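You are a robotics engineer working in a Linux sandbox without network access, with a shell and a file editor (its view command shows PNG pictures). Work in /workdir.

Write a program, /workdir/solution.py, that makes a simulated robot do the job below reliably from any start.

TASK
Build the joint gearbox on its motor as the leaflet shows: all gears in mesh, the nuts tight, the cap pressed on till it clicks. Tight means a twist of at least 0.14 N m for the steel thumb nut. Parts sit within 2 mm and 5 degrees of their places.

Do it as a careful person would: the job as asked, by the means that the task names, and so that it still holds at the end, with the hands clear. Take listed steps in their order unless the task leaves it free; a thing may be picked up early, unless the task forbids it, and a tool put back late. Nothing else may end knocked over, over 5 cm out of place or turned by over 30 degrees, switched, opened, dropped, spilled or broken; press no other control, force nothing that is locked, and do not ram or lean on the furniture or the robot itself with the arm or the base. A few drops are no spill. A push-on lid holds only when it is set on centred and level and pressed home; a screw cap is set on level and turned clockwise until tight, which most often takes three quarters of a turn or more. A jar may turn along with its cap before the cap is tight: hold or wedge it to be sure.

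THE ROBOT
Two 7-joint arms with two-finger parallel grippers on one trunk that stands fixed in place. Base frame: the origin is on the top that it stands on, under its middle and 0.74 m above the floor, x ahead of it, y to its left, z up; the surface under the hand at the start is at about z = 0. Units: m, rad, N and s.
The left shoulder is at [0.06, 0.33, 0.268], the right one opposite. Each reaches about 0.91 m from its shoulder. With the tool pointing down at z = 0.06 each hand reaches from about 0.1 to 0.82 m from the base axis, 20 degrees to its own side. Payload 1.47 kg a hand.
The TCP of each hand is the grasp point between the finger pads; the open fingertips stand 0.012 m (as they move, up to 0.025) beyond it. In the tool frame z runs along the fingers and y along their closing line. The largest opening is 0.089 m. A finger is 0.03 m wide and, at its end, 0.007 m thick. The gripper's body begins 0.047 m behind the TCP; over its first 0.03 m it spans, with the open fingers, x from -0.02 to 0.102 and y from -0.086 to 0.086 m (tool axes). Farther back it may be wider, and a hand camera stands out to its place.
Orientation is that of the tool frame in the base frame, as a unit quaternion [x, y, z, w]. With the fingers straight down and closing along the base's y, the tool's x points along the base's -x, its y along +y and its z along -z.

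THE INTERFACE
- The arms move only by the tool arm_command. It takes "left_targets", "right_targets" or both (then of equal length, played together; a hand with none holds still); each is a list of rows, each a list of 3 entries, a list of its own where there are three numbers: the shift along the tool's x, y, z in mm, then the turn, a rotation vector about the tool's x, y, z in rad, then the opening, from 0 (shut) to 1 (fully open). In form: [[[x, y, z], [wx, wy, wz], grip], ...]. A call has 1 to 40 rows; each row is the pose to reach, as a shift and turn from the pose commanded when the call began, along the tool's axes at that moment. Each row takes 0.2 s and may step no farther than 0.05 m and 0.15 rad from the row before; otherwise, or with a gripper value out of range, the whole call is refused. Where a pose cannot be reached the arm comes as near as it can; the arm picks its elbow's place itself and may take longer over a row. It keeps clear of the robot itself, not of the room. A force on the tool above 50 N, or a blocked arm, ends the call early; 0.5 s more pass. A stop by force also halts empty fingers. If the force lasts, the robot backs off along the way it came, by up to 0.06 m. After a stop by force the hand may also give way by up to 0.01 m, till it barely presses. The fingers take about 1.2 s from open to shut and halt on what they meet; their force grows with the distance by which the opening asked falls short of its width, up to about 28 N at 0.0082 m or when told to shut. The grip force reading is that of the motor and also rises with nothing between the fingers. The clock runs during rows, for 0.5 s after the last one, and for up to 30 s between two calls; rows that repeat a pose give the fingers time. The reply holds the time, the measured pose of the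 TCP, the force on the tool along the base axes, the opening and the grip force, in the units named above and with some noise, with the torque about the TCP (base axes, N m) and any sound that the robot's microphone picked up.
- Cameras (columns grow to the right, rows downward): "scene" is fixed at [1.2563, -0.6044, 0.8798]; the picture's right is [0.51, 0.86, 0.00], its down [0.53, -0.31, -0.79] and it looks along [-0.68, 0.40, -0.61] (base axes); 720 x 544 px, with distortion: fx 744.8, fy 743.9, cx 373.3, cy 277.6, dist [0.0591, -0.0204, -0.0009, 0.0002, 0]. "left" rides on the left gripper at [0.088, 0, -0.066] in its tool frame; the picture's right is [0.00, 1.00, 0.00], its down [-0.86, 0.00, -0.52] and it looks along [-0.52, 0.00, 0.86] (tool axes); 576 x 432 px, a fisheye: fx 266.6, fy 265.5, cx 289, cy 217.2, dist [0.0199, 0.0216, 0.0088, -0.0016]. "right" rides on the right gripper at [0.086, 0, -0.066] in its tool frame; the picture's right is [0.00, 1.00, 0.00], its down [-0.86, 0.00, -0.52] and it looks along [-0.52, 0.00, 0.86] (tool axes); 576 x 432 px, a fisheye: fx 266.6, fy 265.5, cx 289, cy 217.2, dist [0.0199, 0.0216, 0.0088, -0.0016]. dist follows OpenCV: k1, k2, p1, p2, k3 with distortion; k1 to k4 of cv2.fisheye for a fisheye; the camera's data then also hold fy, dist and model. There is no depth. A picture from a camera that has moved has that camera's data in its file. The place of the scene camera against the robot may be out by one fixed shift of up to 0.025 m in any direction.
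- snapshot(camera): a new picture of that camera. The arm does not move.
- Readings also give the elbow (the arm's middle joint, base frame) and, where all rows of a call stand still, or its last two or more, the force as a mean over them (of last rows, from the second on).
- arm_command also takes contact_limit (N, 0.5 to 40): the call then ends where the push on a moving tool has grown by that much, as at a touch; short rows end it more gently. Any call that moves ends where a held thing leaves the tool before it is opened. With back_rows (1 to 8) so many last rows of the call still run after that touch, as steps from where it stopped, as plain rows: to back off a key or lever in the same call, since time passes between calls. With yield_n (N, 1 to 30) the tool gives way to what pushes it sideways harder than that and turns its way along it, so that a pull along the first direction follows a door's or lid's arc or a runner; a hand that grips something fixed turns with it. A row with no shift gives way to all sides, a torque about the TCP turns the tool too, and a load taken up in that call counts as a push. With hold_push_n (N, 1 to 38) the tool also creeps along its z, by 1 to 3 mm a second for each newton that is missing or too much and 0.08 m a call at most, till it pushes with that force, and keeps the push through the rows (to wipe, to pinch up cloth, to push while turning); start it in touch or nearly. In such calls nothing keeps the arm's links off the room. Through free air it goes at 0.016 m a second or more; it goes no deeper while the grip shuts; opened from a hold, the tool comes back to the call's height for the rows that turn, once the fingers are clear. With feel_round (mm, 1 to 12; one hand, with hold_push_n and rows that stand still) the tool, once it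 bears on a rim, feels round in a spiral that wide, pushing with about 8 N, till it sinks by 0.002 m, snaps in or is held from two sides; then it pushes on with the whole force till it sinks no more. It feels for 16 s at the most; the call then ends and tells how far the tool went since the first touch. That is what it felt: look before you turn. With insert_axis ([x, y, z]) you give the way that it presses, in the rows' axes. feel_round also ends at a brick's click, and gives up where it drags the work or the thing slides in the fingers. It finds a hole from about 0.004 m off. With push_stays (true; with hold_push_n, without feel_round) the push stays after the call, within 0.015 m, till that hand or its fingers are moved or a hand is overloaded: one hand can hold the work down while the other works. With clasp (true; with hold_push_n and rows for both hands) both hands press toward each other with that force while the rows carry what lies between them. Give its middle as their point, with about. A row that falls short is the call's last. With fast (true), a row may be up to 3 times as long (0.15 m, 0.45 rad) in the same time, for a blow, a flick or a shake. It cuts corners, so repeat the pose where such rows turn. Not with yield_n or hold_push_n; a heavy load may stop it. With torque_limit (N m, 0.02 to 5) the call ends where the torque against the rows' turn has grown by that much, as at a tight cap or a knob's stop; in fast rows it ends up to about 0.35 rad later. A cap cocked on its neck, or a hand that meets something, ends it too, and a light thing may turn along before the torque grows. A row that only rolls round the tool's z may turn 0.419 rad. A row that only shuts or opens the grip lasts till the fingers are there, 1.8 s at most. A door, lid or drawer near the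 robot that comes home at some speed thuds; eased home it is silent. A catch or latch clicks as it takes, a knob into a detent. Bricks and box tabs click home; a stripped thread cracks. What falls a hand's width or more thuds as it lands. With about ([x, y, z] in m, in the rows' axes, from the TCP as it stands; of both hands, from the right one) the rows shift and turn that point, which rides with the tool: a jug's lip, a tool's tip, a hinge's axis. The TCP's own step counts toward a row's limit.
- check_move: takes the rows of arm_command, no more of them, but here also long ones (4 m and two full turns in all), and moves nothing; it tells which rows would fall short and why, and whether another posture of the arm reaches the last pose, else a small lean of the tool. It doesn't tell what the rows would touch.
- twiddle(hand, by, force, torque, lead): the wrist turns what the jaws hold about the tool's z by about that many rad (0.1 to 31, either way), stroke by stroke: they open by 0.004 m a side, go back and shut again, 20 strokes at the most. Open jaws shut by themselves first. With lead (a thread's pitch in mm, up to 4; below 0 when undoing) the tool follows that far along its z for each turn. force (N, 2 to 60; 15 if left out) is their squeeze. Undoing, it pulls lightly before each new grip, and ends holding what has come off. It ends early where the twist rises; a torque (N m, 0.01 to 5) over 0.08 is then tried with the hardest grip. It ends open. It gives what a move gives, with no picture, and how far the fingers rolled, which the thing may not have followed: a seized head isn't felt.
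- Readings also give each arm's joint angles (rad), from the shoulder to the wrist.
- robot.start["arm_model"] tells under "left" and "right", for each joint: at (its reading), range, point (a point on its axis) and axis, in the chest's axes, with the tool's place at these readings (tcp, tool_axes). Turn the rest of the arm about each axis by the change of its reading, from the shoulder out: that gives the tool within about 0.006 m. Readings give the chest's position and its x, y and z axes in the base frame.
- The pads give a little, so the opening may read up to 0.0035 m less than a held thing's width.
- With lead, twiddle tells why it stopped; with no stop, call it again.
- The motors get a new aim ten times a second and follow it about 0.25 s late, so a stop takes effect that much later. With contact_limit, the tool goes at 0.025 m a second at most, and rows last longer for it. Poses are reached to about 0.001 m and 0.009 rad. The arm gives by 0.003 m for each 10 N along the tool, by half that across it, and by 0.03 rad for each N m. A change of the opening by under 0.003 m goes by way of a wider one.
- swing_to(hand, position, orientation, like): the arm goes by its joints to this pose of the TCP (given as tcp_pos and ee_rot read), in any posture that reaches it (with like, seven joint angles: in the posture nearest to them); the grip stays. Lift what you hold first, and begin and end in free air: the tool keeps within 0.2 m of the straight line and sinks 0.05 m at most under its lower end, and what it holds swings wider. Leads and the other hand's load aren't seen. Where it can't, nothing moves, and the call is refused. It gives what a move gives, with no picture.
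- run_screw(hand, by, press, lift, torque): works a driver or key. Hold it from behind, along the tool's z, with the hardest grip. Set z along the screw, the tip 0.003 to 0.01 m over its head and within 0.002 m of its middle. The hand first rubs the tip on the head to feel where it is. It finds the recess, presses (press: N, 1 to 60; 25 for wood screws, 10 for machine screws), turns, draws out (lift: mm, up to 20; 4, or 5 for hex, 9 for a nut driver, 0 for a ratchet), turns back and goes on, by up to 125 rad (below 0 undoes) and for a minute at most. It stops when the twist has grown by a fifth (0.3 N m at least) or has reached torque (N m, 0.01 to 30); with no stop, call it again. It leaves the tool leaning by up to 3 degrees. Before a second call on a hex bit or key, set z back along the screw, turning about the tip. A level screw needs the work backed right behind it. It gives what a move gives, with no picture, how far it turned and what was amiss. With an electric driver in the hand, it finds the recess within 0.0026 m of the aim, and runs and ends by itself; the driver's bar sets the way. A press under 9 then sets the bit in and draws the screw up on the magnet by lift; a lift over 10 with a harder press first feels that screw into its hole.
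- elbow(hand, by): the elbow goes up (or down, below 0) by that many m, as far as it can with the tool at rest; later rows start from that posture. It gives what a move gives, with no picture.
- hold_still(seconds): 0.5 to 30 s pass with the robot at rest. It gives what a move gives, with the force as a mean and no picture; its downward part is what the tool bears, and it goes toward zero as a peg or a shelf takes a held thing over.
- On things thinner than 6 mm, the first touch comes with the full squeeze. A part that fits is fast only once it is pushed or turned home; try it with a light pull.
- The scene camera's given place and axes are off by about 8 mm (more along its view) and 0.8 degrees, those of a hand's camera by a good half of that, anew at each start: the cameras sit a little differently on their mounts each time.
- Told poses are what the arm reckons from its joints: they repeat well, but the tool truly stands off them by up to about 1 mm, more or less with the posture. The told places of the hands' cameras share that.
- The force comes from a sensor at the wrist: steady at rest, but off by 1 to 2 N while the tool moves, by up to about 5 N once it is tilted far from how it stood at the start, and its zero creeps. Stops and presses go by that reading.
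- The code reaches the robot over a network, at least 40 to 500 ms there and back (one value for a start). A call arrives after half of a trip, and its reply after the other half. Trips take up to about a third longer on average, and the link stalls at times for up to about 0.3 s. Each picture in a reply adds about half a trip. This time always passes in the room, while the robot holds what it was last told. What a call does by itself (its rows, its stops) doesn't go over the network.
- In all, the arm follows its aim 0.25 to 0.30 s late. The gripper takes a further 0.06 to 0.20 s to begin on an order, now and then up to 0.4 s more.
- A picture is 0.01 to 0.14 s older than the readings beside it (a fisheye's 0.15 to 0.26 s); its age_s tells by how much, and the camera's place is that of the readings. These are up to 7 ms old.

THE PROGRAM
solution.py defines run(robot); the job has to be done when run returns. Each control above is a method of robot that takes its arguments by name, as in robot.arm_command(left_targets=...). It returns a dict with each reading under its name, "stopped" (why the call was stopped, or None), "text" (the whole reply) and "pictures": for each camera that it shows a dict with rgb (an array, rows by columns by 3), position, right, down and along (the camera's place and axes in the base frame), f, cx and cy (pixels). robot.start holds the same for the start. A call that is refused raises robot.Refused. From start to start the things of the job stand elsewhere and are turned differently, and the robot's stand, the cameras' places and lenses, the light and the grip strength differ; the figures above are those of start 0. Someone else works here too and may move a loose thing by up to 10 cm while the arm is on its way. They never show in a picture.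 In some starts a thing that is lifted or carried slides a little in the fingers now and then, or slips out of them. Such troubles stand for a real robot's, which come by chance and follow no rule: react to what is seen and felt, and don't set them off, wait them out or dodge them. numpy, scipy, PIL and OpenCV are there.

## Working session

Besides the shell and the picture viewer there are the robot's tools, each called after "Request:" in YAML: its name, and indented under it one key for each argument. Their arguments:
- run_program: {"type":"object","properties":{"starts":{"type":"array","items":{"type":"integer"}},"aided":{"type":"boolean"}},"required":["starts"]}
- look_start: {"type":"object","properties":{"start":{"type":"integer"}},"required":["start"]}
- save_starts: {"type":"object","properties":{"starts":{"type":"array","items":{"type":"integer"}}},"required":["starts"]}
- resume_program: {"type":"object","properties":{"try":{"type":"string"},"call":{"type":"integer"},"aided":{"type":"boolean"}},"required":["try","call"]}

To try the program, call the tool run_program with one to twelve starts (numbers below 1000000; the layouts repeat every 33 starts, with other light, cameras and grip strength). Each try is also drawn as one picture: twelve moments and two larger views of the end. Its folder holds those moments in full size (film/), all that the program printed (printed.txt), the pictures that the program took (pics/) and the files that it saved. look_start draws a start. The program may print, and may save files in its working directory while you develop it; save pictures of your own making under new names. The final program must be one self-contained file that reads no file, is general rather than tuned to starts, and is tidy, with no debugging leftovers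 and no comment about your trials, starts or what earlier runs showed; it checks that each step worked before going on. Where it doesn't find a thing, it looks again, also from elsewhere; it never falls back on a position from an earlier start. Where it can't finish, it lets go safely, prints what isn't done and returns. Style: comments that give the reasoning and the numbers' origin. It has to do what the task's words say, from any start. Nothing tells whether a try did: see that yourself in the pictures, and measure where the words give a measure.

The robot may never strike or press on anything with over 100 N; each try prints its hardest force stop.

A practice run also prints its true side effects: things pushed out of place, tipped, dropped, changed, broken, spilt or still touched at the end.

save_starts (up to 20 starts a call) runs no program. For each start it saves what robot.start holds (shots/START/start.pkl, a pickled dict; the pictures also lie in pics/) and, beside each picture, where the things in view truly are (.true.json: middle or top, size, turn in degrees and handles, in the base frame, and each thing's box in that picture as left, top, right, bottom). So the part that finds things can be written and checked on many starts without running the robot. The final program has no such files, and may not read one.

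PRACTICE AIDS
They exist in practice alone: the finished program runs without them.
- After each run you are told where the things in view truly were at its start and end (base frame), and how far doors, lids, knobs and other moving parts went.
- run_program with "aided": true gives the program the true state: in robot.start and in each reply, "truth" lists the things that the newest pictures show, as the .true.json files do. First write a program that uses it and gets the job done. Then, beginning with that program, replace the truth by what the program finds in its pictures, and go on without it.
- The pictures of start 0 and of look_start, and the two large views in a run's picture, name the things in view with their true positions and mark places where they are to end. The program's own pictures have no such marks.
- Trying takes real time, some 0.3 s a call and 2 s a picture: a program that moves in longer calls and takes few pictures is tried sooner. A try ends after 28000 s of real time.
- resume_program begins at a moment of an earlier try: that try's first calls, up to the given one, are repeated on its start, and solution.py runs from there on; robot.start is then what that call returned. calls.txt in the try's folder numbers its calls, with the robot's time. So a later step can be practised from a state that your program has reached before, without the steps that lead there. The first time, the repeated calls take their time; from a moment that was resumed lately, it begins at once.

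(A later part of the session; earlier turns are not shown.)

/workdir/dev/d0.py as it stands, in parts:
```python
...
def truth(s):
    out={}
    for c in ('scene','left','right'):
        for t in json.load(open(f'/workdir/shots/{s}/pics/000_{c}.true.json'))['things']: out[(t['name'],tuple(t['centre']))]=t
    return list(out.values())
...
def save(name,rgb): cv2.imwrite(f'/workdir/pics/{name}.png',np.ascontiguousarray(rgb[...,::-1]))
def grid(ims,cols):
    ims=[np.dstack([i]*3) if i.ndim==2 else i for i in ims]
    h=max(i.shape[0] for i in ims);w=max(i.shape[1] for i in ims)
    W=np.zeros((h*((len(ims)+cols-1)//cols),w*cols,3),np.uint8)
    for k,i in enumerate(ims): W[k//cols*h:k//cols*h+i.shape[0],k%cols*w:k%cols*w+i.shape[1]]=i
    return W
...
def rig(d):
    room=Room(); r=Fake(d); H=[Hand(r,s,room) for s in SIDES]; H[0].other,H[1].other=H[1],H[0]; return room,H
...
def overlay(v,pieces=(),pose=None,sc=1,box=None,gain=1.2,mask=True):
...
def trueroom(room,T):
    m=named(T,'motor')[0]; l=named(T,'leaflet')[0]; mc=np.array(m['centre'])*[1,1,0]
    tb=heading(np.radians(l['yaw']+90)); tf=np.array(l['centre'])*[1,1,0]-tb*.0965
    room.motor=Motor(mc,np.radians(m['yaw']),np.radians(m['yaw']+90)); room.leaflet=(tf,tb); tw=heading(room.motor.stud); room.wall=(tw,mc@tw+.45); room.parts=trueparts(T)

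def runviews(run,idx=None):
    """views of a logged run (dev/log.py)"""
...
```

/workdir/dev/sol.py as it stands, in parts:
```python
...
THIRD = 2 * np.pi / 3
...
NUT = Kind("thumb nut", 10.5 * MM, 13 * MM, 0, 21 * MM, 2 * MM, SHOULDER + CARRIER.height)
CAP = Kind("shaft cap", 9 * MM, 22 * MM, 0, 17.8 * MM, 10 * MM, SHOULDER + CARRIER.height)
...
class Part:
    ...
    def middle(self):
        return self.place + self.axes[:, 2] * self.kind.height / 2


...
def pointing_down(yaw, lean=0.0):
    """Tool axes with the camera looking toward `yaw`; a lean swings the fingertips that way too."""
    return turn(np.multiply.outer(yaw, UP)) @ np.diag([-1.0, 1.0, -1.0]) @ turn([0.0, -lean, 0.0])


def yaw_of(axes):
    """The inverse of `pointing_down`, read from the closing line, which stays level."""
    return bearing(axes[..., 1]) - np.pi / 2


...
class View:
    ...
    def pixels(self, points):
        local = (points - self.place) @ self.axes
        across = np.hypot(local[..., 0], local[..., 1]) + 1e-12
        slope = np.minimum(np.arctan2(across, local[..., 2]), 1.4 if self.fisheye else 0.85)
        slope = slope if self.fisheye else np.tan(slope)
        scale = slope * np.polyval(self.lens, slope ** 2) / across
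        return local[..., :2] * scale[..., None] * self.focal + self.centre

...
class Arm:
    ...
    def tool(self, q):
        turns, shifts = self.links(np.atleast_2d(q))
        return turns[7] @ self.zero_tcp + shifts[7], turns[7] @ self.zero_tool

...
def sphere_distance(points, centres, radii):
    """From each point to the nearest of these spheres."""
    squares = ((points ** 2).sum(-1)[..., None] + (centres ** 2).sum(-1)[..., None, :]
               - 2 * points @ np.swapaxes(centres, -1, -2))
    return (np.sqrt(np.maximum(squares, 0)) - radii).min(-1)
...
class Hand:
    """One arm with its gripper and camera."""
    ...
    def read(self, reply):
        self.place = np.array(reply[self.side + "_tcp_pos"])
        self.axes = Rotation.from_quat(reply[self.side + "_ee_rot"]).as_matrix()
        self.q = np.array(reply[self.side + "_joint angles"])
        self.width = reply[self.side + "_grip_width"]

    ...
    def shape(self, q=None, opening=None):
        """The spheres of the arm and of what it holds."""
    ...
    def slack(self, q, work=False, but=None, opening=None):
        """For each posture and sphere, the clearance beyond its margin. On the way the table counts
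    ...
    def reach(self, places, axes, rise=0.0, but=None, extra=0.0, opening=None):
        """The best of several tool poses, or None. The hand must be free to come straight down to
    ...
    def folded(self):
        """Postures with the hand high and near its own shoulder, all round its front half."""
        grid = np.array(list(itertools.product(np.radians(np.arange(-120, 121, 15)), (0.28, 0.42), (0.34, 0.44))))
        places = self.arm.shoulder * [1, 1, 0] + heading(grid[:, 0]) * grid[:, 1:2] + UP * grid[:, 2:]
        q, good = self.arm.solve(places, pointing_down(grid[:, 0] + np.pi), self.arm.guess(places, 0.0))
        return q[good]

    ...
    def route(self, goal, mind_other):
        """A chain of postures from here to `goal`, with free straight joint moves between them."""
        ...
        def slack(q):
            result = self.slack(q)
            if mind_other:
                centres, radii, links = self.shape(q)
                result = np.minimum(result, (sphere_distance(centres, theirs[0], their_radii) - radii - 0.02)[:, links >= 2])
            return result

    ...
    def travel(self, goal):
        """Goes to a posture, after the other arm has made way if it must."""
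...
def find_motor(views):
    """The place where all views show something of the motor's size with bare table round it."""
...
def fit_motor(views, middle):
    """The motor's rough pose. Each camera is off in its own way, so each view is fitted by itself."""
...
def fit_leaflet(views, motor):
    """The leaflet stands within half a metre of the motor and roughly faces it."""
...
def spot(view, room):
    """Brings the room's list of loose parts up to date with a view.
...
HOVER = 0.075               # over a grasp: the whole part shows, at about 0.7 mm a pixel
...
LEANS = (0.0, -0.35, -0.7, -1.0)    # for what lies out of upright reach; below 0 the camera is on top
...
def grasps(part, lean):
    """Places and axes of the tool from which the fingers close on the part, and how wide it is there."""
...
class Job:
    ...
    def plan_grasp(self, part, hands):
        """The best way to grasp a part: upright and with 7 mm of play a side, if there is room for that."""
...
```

```bash
cd /workdir/dev; cat > q9.py <<'EOF'
from d0 import *
ims=[]
for run,key,idx in (('022_start5','planet',None),('022_start29','sun',None),('022_start24','carrier',None),('022_start2','carrier',None)):
    D=pickle.load(open(f'/workdir/runs/{run}/log.pkl','rb'))['log']
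    I=[i for i,e in enumerate(D) if 'recover' in e['who']][-3:]
    room,H,V=runviews(run,I)
    for v in V:
        T=[t for t in v.truth if key in t['name'] and (t['tilt']>3 or key=='carrier')]
        if not T: print(run,v.i,'none'); ims.append(np.zeros((300,300,3),np.uint8)); continue
        print(run,v.i,T[0]['centre'],T[0]['tilt'],T[0]['yaw'],v.place)
        c=v.pixels(np.array(T[0]['centre'])).astype(int); r=50 if key!='carrier' else 75
        c=np.clip(c,r,[576-r,432-r]); ims.append(overlay(v,sc=150/r,box=(c[0]-r,c[1]-r,c[0]+r,c[1]+r)))
print(T[0])
save('drop',grid(ims,6))
EOF
python q9.py
```

```text
022_start5 27 [0.456, 0.381, 0.012] 180 -79.0 [0.469 0.453 0.319]
022_start5 28 [0.456, 0.381, 0.012] 180 -79.0 [0.354 0.392 0.319]
022_start5 29 [0.456, 0.381, 0.012] 180 -79.0 [0.505 0.308 0.319]
022_start29 42 [0.558, -0.178, 0.014] 122 -22.0 [ 0.37  -0.182  0.314]
022_start29 43 [0.558, -0.178, 0.014] 122 -22.0 [ 0.501 -0.133  0.314]
022_start29 44 [0.558, -0.178, 0.014] 122 -22.0 [ 0.382 -0.038  0.326]
022_start24 50 [0.458, 0.063, 0.014] 13 -172.0 [ 0.339 -0.004  0.32 ]
022_start24 51 [0.458, 0.063, 0.014] 13 -172.0 [ 0.483 -0.064  0.32 ]
022_start24 52 [0.458, 0.063, 0.014] 13 -172.0 [0.454 0.101 0.321]
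022_start2 43 [0.571, -0.005, 0.072] 0 -46.0 [ 0.36  -0.194  0.318]
022_start2 44 [0.571, -0.005, 0.072] 0 -46.0 [ 0.499 -0.139  0.318]
022_start2 45 [0.571, -0.005, 0.072] 0 -46.0 [ 0.375 -0.044  0.308]
{'name': 'carrier plate', 'centre': [0.571, -0.005, 0.072], 'size': [0.088, 0.076, 0.006], 'yaw': -46.0, 'tilt': 0, 'foot_top_z': [0.069, 0.075]}
```

View /workdir/pics/drop.png

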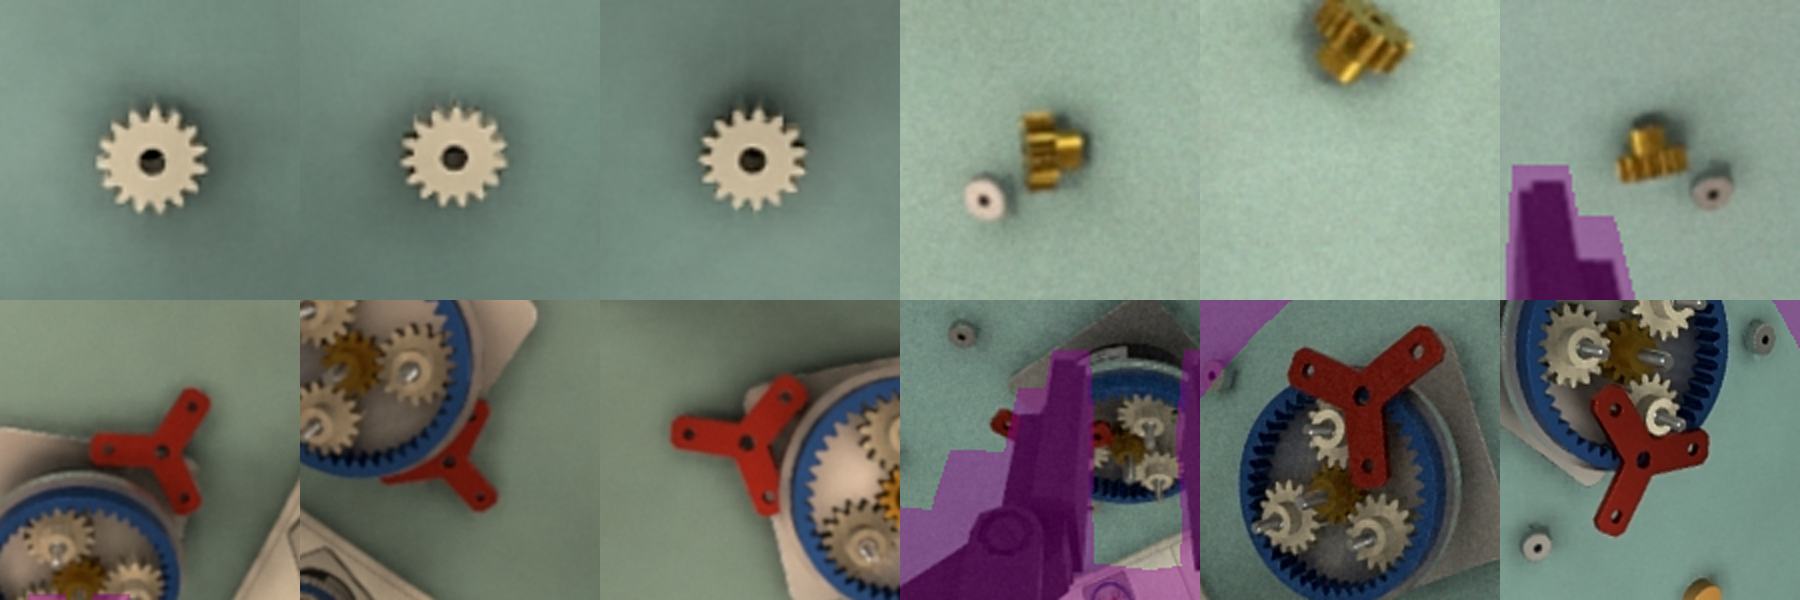

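```bash
cd /workdir; sed -n 15,36p runs/022_start21/calls.txt | cut -c1-200; ls runs/022_start21 runs/022_start21/film; python - <<'EOF'
import pickle,numpy as np
np.set_printoptions(precision=2,suppress=True,linewidth=200)
D=pickle.load(open('/workdir/runs/022_start21/log.pkl','rb'))
for e in D['log'][:12]:
    l=e['last']; print(e['cam'],l.get('t'),l.get('left_tcp_pos'),l.get('left_joint angles'),l.get('right_tcp_pos'),l.get('right_joint angles'))
D=pickle.load(open('/workdir/runs/022_start7/log.pkl','rb'))
for e in D['log'][-3:]:
    l=e['last']; print(e['cam'],e['who'],l.get('t'),l.get('left_tcp_pos'),l.get('left_joint angles'),l.get('right_tcp_pos'),l.get('right_joint angles'))
EOF
tail -15 runs/022_start7/calls.txt
```

```text
15 19.7 s hold_still
16 19.8 s snapshot
17 23.4 s swing_to
18 24.4 s arm_command
19 25.4 s swing_to
20 26.8 s arm_command
21 28.1 s swing_to
22 29.2 s hold_still
23 29.3 s snapshot
24 30.4 s hold_still
25 30.5 s snapshot
26 30.6 s snapshot
27 32.8 s arm_command
28 34.3 s swing_to
29 37.4 s swing_to
30 38.4 s hold_still
31 38.5 s snapshot
32 41.8 s swing_to
33 42.8 s hold_still
34 42.9 s snapshot
35 46.1 s swing_to
36 47.2 s hold_still
runs/022_start21:
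calls.txt
film
film.png
log.pkl
pics
printed.txt
solution.py

runs/022_start21/film:
00_0s.png
01_8s.png
02_14s.png
03_25s.png
04_30s.png
05_37s.png
06_43s.png
07_57s.png
08_58s.png
09_71s.png
10_77s.png
11_87s.png
left 1.1 [0.3463, 0.1826, 0.3403] [0.958, -0.576, -0.351, 2.206, -0.188, 1.484, -2.464] [0.366, -0.1377, 0.3358] [0.689, -0.4, -0.101, 2.122, -0.044, 1.417, -2.541]
right 2.3 [0.3463, 0.1826, 0.3403] [0.958, -0.576, -0.351, 2.206, -0.188, 1.484, -2.464] [0.366, -0.1377, 0.3358] [0.689, -0.4, -0.101, 2.122, -0.044, 1.417, -2.541]
scene 2.3 [0.3463, 0.1826, 0.3403] [0.958, -0.576, -0.351, 2.206, -0.188, 1.484, -2.464] [0.366, -0.1377, 0.3358] [0.689, -0.4, -0.101, 2.122, -0.044, 1.417, -2.541]
left 11.0 [0.374, -0.0283, 0.15] [0.897, 0.115, -0.045, 2.142, 0.003, 0.885, -2.093] [0.4234, -0.1206, 0.4399] [0.489, -0.129, 0.033, 1.567, 0.002, 1.703, -0.005]
left 15.4 [0.3747, -0.0281, 0.1497] [0.826, 0.115, 0.026, 2.14, -0.007, 0.883, 0.007] [0.4234, -0.1203, 0.4399] [0.489, -0.127, 0.033, 1.567, 0.002, 1.703, -0.005]
left 19.7 [0.3743, -0.0279, 0.1498] [0.904, 0.119, -0.054, 2.135, 0.007, 0.892, 2.087] [0.4234, -0.1203, 0.4399] [0.489, -0.127, 0.033, 1.567, 0.002, 1.703, -0.005]
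left 29.2 [0.4243, 0.1214, 0.3409] [0.527, -0.202, -0.007, 1.934, 0.002, 1.407, 0.0] [0.4235, -0.1202, 0.4399] [0.489, -0.127, 0.033, 1.567, 0.002, 1.703, -0.005]
right 30.4 [0.4243, 0.1214, 0.3409] [0.527, -0.202, -0.007, 1.934, 0.002, 1.407, 0.0] [0.4235, -0.1202, 0.4399] [0.489, -0.127, 0.033, 1.567, 0.002, 1.703, -0.005]
scene 30.4 [0.4243, 0.1214, 0.3409] [0.527, -0.202, -0.007, 1.934, 0.002, 1.407, 0.0] [0.4235, -0.1202, 0.4399] [0.489, -0.127, 0.033, 1.567, 0.002, 1.703, -0.005]
left 38.4 [0.3741, -0.0259, 0.1502] [0.81, 0.11, 0.037, 2.147, -0.003, 0.885, -2.089] [0.4234, -0.1203, 0.4399] [0.489, -0.127, 0.033, 1.567, 0.002, 1.703, -0.005]
left 42.8 [0.3742, -0.0254, 0.15] [0.876, 0.11, -0.028, 2.145, 0.0, 0.887, -0.002] [0.4234, -0.1203, 0.4399] [0.489, -0.127, 0.033, 1.567, 0.002, 1.703, -0.005]
left 47.2 [0.3742, -0.0258, 0.1499] [0.944, 0.112, -0.099, 2.145, 0.016, 0.887, 2.08] [0.4234, -0.1203, 0.4399] [0.489, -0.127, 0.033, 1.567, 0.002, 1.703, -0.005]
left ['approach', 'search', 'look_from', 'look'] 771.4 [0.1979, 0.2542, 0.25] [0.503, -1.237, -0.002, 2.793, 0.0, 1.588, -0.283] [0.4237, -0.1202, 0.44] [0.571, -0.129, -0.042, 1.569, -0.007, 1.7, 0.002]
left ['approach', 'search', 'look_from', 'look'] 775.7 [0.1337, 0.0987, 0.2496] [1.213, -0.845, 0.04, 2.653, 0.028, 1.333, 1.23] [0.4237, -0.1202, 0.44] [0.571, -0.129, -0.042, 1.569, -0.007, 1.7, 0.002]
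left ['approach', 'search', 'look_from', 'look'] 779.4 [0.1973, -0.0569, 0.2499] [1.215, -0.211, 0.012, 2.201, 0.005, 1.15, 2.007] [0.4237, -0.1203, 0.44] [0.571, -0.129, -0.042, 1.569, -0.007, 1.7, 0.002]
287 764.1 s snapshot
288 766.3 s swing_to
289 767.5 s hold_still
290 767.6 s snapshot
291 770.3 s swing_to
292 771.4 s hold_still
293 771.6 s snapshot
294 774.6 s swing_to
295 775.7 s hold_still
296 775.9 s snapshot
297 778.2 s swing_to
298 779.4 s hold_still
299 779.5 s snapshot
300 794.5 s arm_command
301 796.4 s arm_command
```

View /workdir/runs/022_start21/film.png

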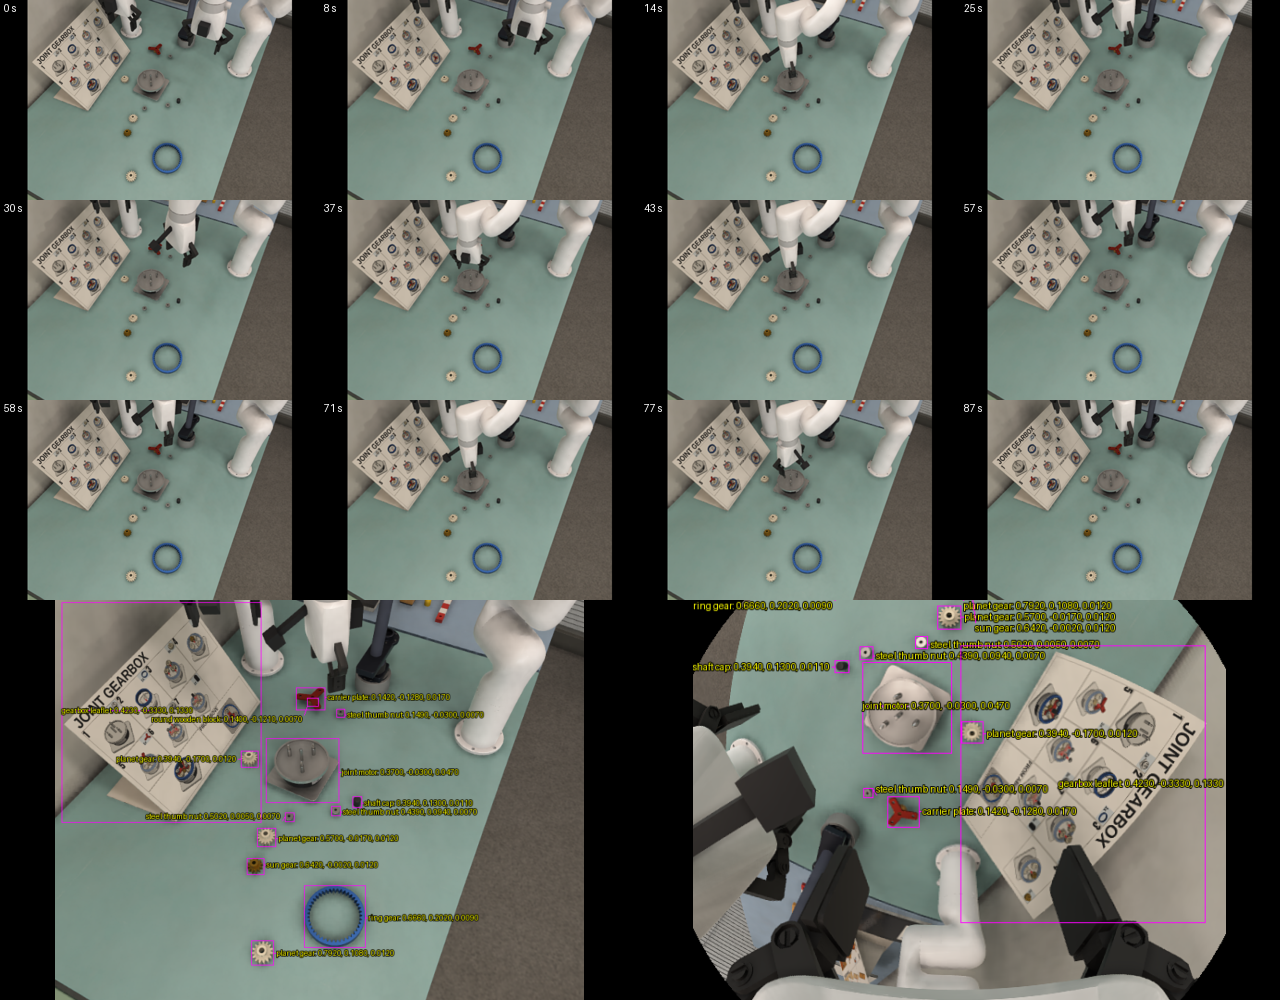

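```bash
cd /workdir/dev; cat > q10.py <<'EOF'
from d0 import *
def state(run,i):
    D=pickle.load(open(f'/workdir/runs/{run}/log.pkl','rb')); d=dict(D['start']); d['pictures']=D['startpics']
    room,H=rig(d); s=int(run.split('start')[1]); trueroom(room,truth(s%33)); room.doubt=.004
    for h in H: h.read(D['log'][i]['last']); h.jaws=h.width
    return room,H
if __name__=='__main__':
    room,(L,R)=state('022_start21',5)
    o=R.folded(); sl=R.slack(o).min(1); print(len(o),(sl>=0).sum()); print(R.arm.tool(o[sl>=0])[0])
    for yaw in range(3):
        r=L.reach(np.array([[.37,-.03,.28]]),pointing_down(np.array([2.28+yaw*THIRD])))
        c,rad,l=L.shape(r.posture); c2,r2,l2=R.shape()
        g=sphere_distance(c[0],c2[0],r2)-rad; print(r.posture,[round(g[l==k].min(),3) for k in range(3,9)])
    room,(L,R)=state('022_start7',-1); room.parts=[p for p in room.parts if p.kind in(NUT,CAP)]
    print(room.leaflet,room.wall)
    nut=[p for p in room.parts if p.place[0]<.06][0]
    for lean in LEANS:
        pl,ax,w=grasps(nut,lean)
        for h in (L,R):
            r=h.reach(pl,ax,HOVER,nut,opening=w+.014); print(lean,h.side,r and (r.cost,r.posture))
EOF
python q10.py; grep -n "spot\|search" /workdir/runs/022_start7/printed.txt | head -3; ls /workdir/runs/022_start7/pics | tail -12
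```

```text
68 15
[[ 0.34  -0.33   0.34 ]
 [ 0.34  -0.33   0.44 ]
 [ 0.48  -0.33   0.34 ]
 [ 0.48  -0.33   0.44 ]
 [ 0.466 -0.221  0.34 ]
 [ 0.466 -0.221  0.44 ]
 [ 0.424 -0.12   0.34 ]
 [ 0.424 -0.12   0.44 ]
 [ 0.357 -0.033  0.34 ]
 [ 0.357 -0.033  0.44 ]
 [ 0.27   0.034  0.34 ]
 [ 0.27   0.034  0.44 ]
 [ 0.169  0.076  0.34 ]
 [ 0.169  0.076  0.44 ]
 [ 0.06   0.09   0.44 ]]
[ 0.86  -0.01   0.     1.902 -0.     1.249 -0.002] [np.float64(0.406), np.float64(0.26), np.float64(0.075), np.float64(-0.016), np.float64(0.01), np.float64(0.092)]
[ 0.859 -0.01   0.     1.902 -0.     1.249  2.092] [np.float64(0.406), np.float64(0.26), np.float64(0.075), np.float64(-0.015), np.float64(0.01), np.float64(0.074)]
[ 0.86  -0.01   0.     1.902 -0.     1.249 -2.096] [np.float64(0.406), np.float64(0.26), np.float64(0.075), np.float64(-0.015), np.float64(0.01), np.float64(0.07)]
(array([ 0.509, -0.005,  0.   ]), array([ 0.766, -0.643,  0.   ])) (array([ 0.707, -0.707,  0.   ]), np.float64(0.6303122292025696))
0.0 left None
0.0 right None
-0.35 left None
-0.35 right None
-0.7 left None
-0.7 right None
-1.0 left None
-1.0 right (np.float64(1.2589729599022383), array([ 1.302,  0.618,  0.   ,  1.713,  0.42 ,  1.735, -2.782]))
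326_right.json
326_right.png
332_left.json
332_left.png
335_left.json
335_left.png
338_left.json
338_left.png
341_left.json
341_left.png
344_left.json
344_left.png
```

```bash
cd /workdir/dev; cat > q11.py <<'EOF'
from q10 import *
room,H,V=runviews('022_start21',[0,1,2]); L,R=H
views=[V[2],V[0],V[1]]
motor,q=fit_motor(views,find_motor(views)); lf,toward,ql=fit_leaflet(views,motor); print(motor,q,lf,toward,ql)
room.motor,room.leaflet,room.doubt=motor,lf,.02; room.wall=(toward,motor.middle@toward+.45); print(room.wall)
for h in H: h.jaws=h.width
o=R.folded(); sl=R.slack(o); ok=sl.min(1)>=0; P=R.arm.tool(o)[0]
links=R.shape()[2]; links=links[links>=2]
for p,s in zip(P,sl):
    if -.45<p[1]<-.1 and p[0]>.2: print(p,s.min().round(3),links[s.argmin()])
print('now',R.slack(R.q).min())
EOF
python q11.py
```

```text
Motor(middle=array([ 0.374, -0.028,  0.   ]), square=np.float64(0.019816717401509303), stud=0.0) 0.6181169656606821 (array([ 0.425, -0.239,  0.   ]), array([ 0.057, -0.998,  0.   ])) [ 0.02 -1.    0.  ] 0.4762917431918057
(array([ 0.02, -1.  ,  0.  ]), np.float64(0.48582707954167037))
[ 0.33  -0.403  0.34 ] -0.044 8
[ 0.33  -0.403  0.44 ] -0.044 8
[ 0.466 -0.439  0.34 ] -0.083 8
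[ 0.466 -0.439  0.44 ] -0.083 8
[ 0.34 -0.33  0.34] -0.004 4
[ 0.34 -0.33  0.44] -0.004 4
[ 0.48 -0.33  0.34] -0.006 4
[ 0.48 -0.33  0.44] -0.007 4
[ 0.33  -0.258  0.34 ] -0.038 4
[ 0.33  -0.258  0.44 ] -0.032 4
[ 0.466 -0.221  0.34 ] -0.006 4
[ 0.466 -0.221  0.44 ] -0.001 4
[ 0.302 -0.19   0.34 ] -0.066 4
[ 0.302 -0.19   0.44 ] -0.053 4
[ 0.424 -0.12   0.34 ] -0.0 4
[ 0.424 -0.12   0.44 ] 0.01 4
[ 0.258 -0.132  0.34 ] -0.084 4
[ 0.258 -0.132  0.44 ] -0.066 4
now -0.03930715738769617
```

```bash
cd /workdir/dev; cat > q11.py <<'EOF'
from q10 import *
room,(L,R)=state('022_start7',-1); room.parts=[p for p in room.parts if p.kind in(NUT,CAP)]
nut=[p for p in room.parts if p.place[0]<.06][0]; R.width=R.jaws=.026
links=R.shape()[2]; links=links[links>=2]
for lean in LEANS:
  for play in (.007,.003):
    pl,ax,w=grasps(nut,lean)
    for h in (L,R):
        r=h.reach(pl,ax,HOVER,nut,opening=w+2*play)
        if r:
            s=h.slack(r.posture)[0]; t0=time.time()
            try: n=len(h.route(r.posture,False))
            except Trouble: n=None
            print(lean,play,h.side,r.cost.round(2),r.posture,np.degrees(yaw_of(r.axes)).round(),s.min().round(3),links[s.argmin()],n,time.time()-t0)
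EOF
python q11.py
```

```text
-0.7 0.003 right 1.39 [ 1.371  0.36   0.     1.984  0.358  1.424 -2.742] 46.0 -0.018 8 2 0.0027341842651367188
-1.0 0.007 right 1.26 [ 1.302  0.618  0.     1.713  0.42   1.735 -2.782] 46.0 -0.013 8 2 0.0028443336486816406
-1.0 0.003 left 1.26 [ 0.887 -0.084  0.     2.756  0.961  1.232 -2.685] 16.0 -0.016 8 3 0.05855131149291992
-1.0 0.003 right 1.24 [ 1.149  0.411  0.     2.07   0.702  1.478 -2.651] 16.0 -0.017 8 2 0.0025696754455566406
```

View /workdir/runs/022_start7/pics/344_left.png

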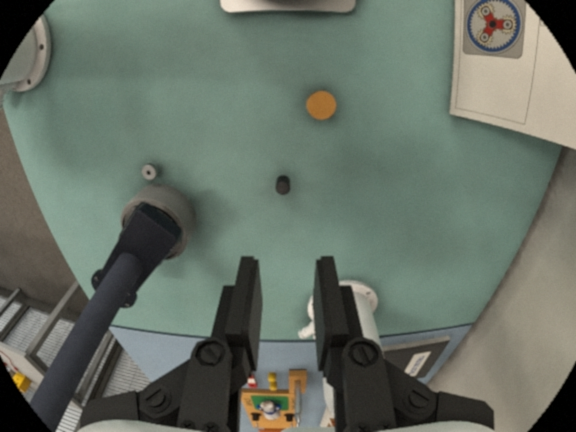

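```bash
cd /workdir/dev; cat > q11.py <<'EOF'
from q10 import *
room,(L,R)=state('022_start7',-1); room.parts=[p for p in room.parts if p.kind in(NUT,CAP)]
nut=[p for p in room.parts if p.place[0]<.06][0]; R.width=R.jaws=.026
pl,ax,w=grasps(nut,-.7)
r=R.reach(pl,ax,HOVER,nut,opening=w+.006)
def follow(h,chain):
    print(h.side,'follows',len(chain),h.arm.tool(chain)[0]); h.q=chain[-1]
Hand.follow=follow
_r=Hand.route
def route(h,g,mind_other):
    try: return _r(h,g,mind_other)
    except Trouble: print(h.side,'no route',mind_other,h.arm.tool(g)[0]); raise
Hand.route=route
try: R.travel(r.posture)
except Trouble as e: print(e)
EOF
python q11.py
```

```text
left follows 2 [[ 0.198 -0.057  0.25 ]
 [ 0.466  0.439  0.34 ]]
right follows 2 [[ 0.424 -0.12   0.44 ]
 [ 0.055  0.057  0.106]]
```

```bash
cd /workdir/dev; cat > q11.py <<'EOF'
from q10 import *
room,(L,R),V=runviews('022_start7',list(range(9,15))+list(range(50,62)))
trueroom(room,truth(7)); room.parts=[]
print(room.leaflet,room.wall)
lf,toward,ql=fit_leaflet(V[:6],room.motor); print(lf,toward,ql); room.leaflet=lf; room.doubt=.004
for v in V[6:]: spot(v,room)
for p in room.parts: print(p.kind.name,p.place,p.trust)
L.jaws=L.width; R.jaws=R.width; print(L.width,R.width)
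nut=[p for p in room.parts if p.place[0]<.06][0]
def follow(h,chain):
    print(h.side,'follows',len(chain),h.arm.tool(chain)[0]); h.q=chain[-1]
Hand.follow=follow
_r=Hand.route
def route(h,g,mind_other):
    try: return _r(h,g,mind_other)
    except Trouble: print(h.side,'no route',mind_other,h.arm.tool(g)[0],g); raise
Hand.route=route
j=Job.__new__(Job); j.hands=[L,R]
g=j.plan_grasp(nut,[L,R]); print(g.lean,g.opening,g.reach.hand.side,g.reach.posture)
try: g.reach.hand.travel(g.reach.posture)
except Trouble as e: print(e)
h=g.reach.hand; links=h.shape()[2]; links=links[links>=2]; s=h.slack(g.reach.posture)[0]; print(np.c_[links,s][s<0])
EOF
python q11.py
```

```text
(array([ 0.509, -0.005,  0.   ]), array([ 0.766, -0.643,  0.   ])) (array([ 0.707, -0.707,  0.   ]), np.float64(0.6303122292025696))
(array([ 0.508, -0.008,  0.   ]), array([ 0.764, -0.645,  0.   ])) [ 0.707 -0.707  0.   ] 0.36622850822679925
shaft cap [ 0.158 -0.087  0.   ] 0.7187037685839428
sun gear [ 0.255 -0.049  0.   ] 0.8063221356709129
thumb nut [-0.054 -0.348  0.   ] 0.32877997764547606
0.0235 0.0367
-0.7 0.035 right [-2.836 -0.637  0.6    2.968 -0.035  1.323  2.553]
right no route False [[-0.057 -0.357  0.106]] [-2.836 -0.637  0.6    2.968 -0.035  1.323  2.553]
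no free way was found for the right arm
[]
```

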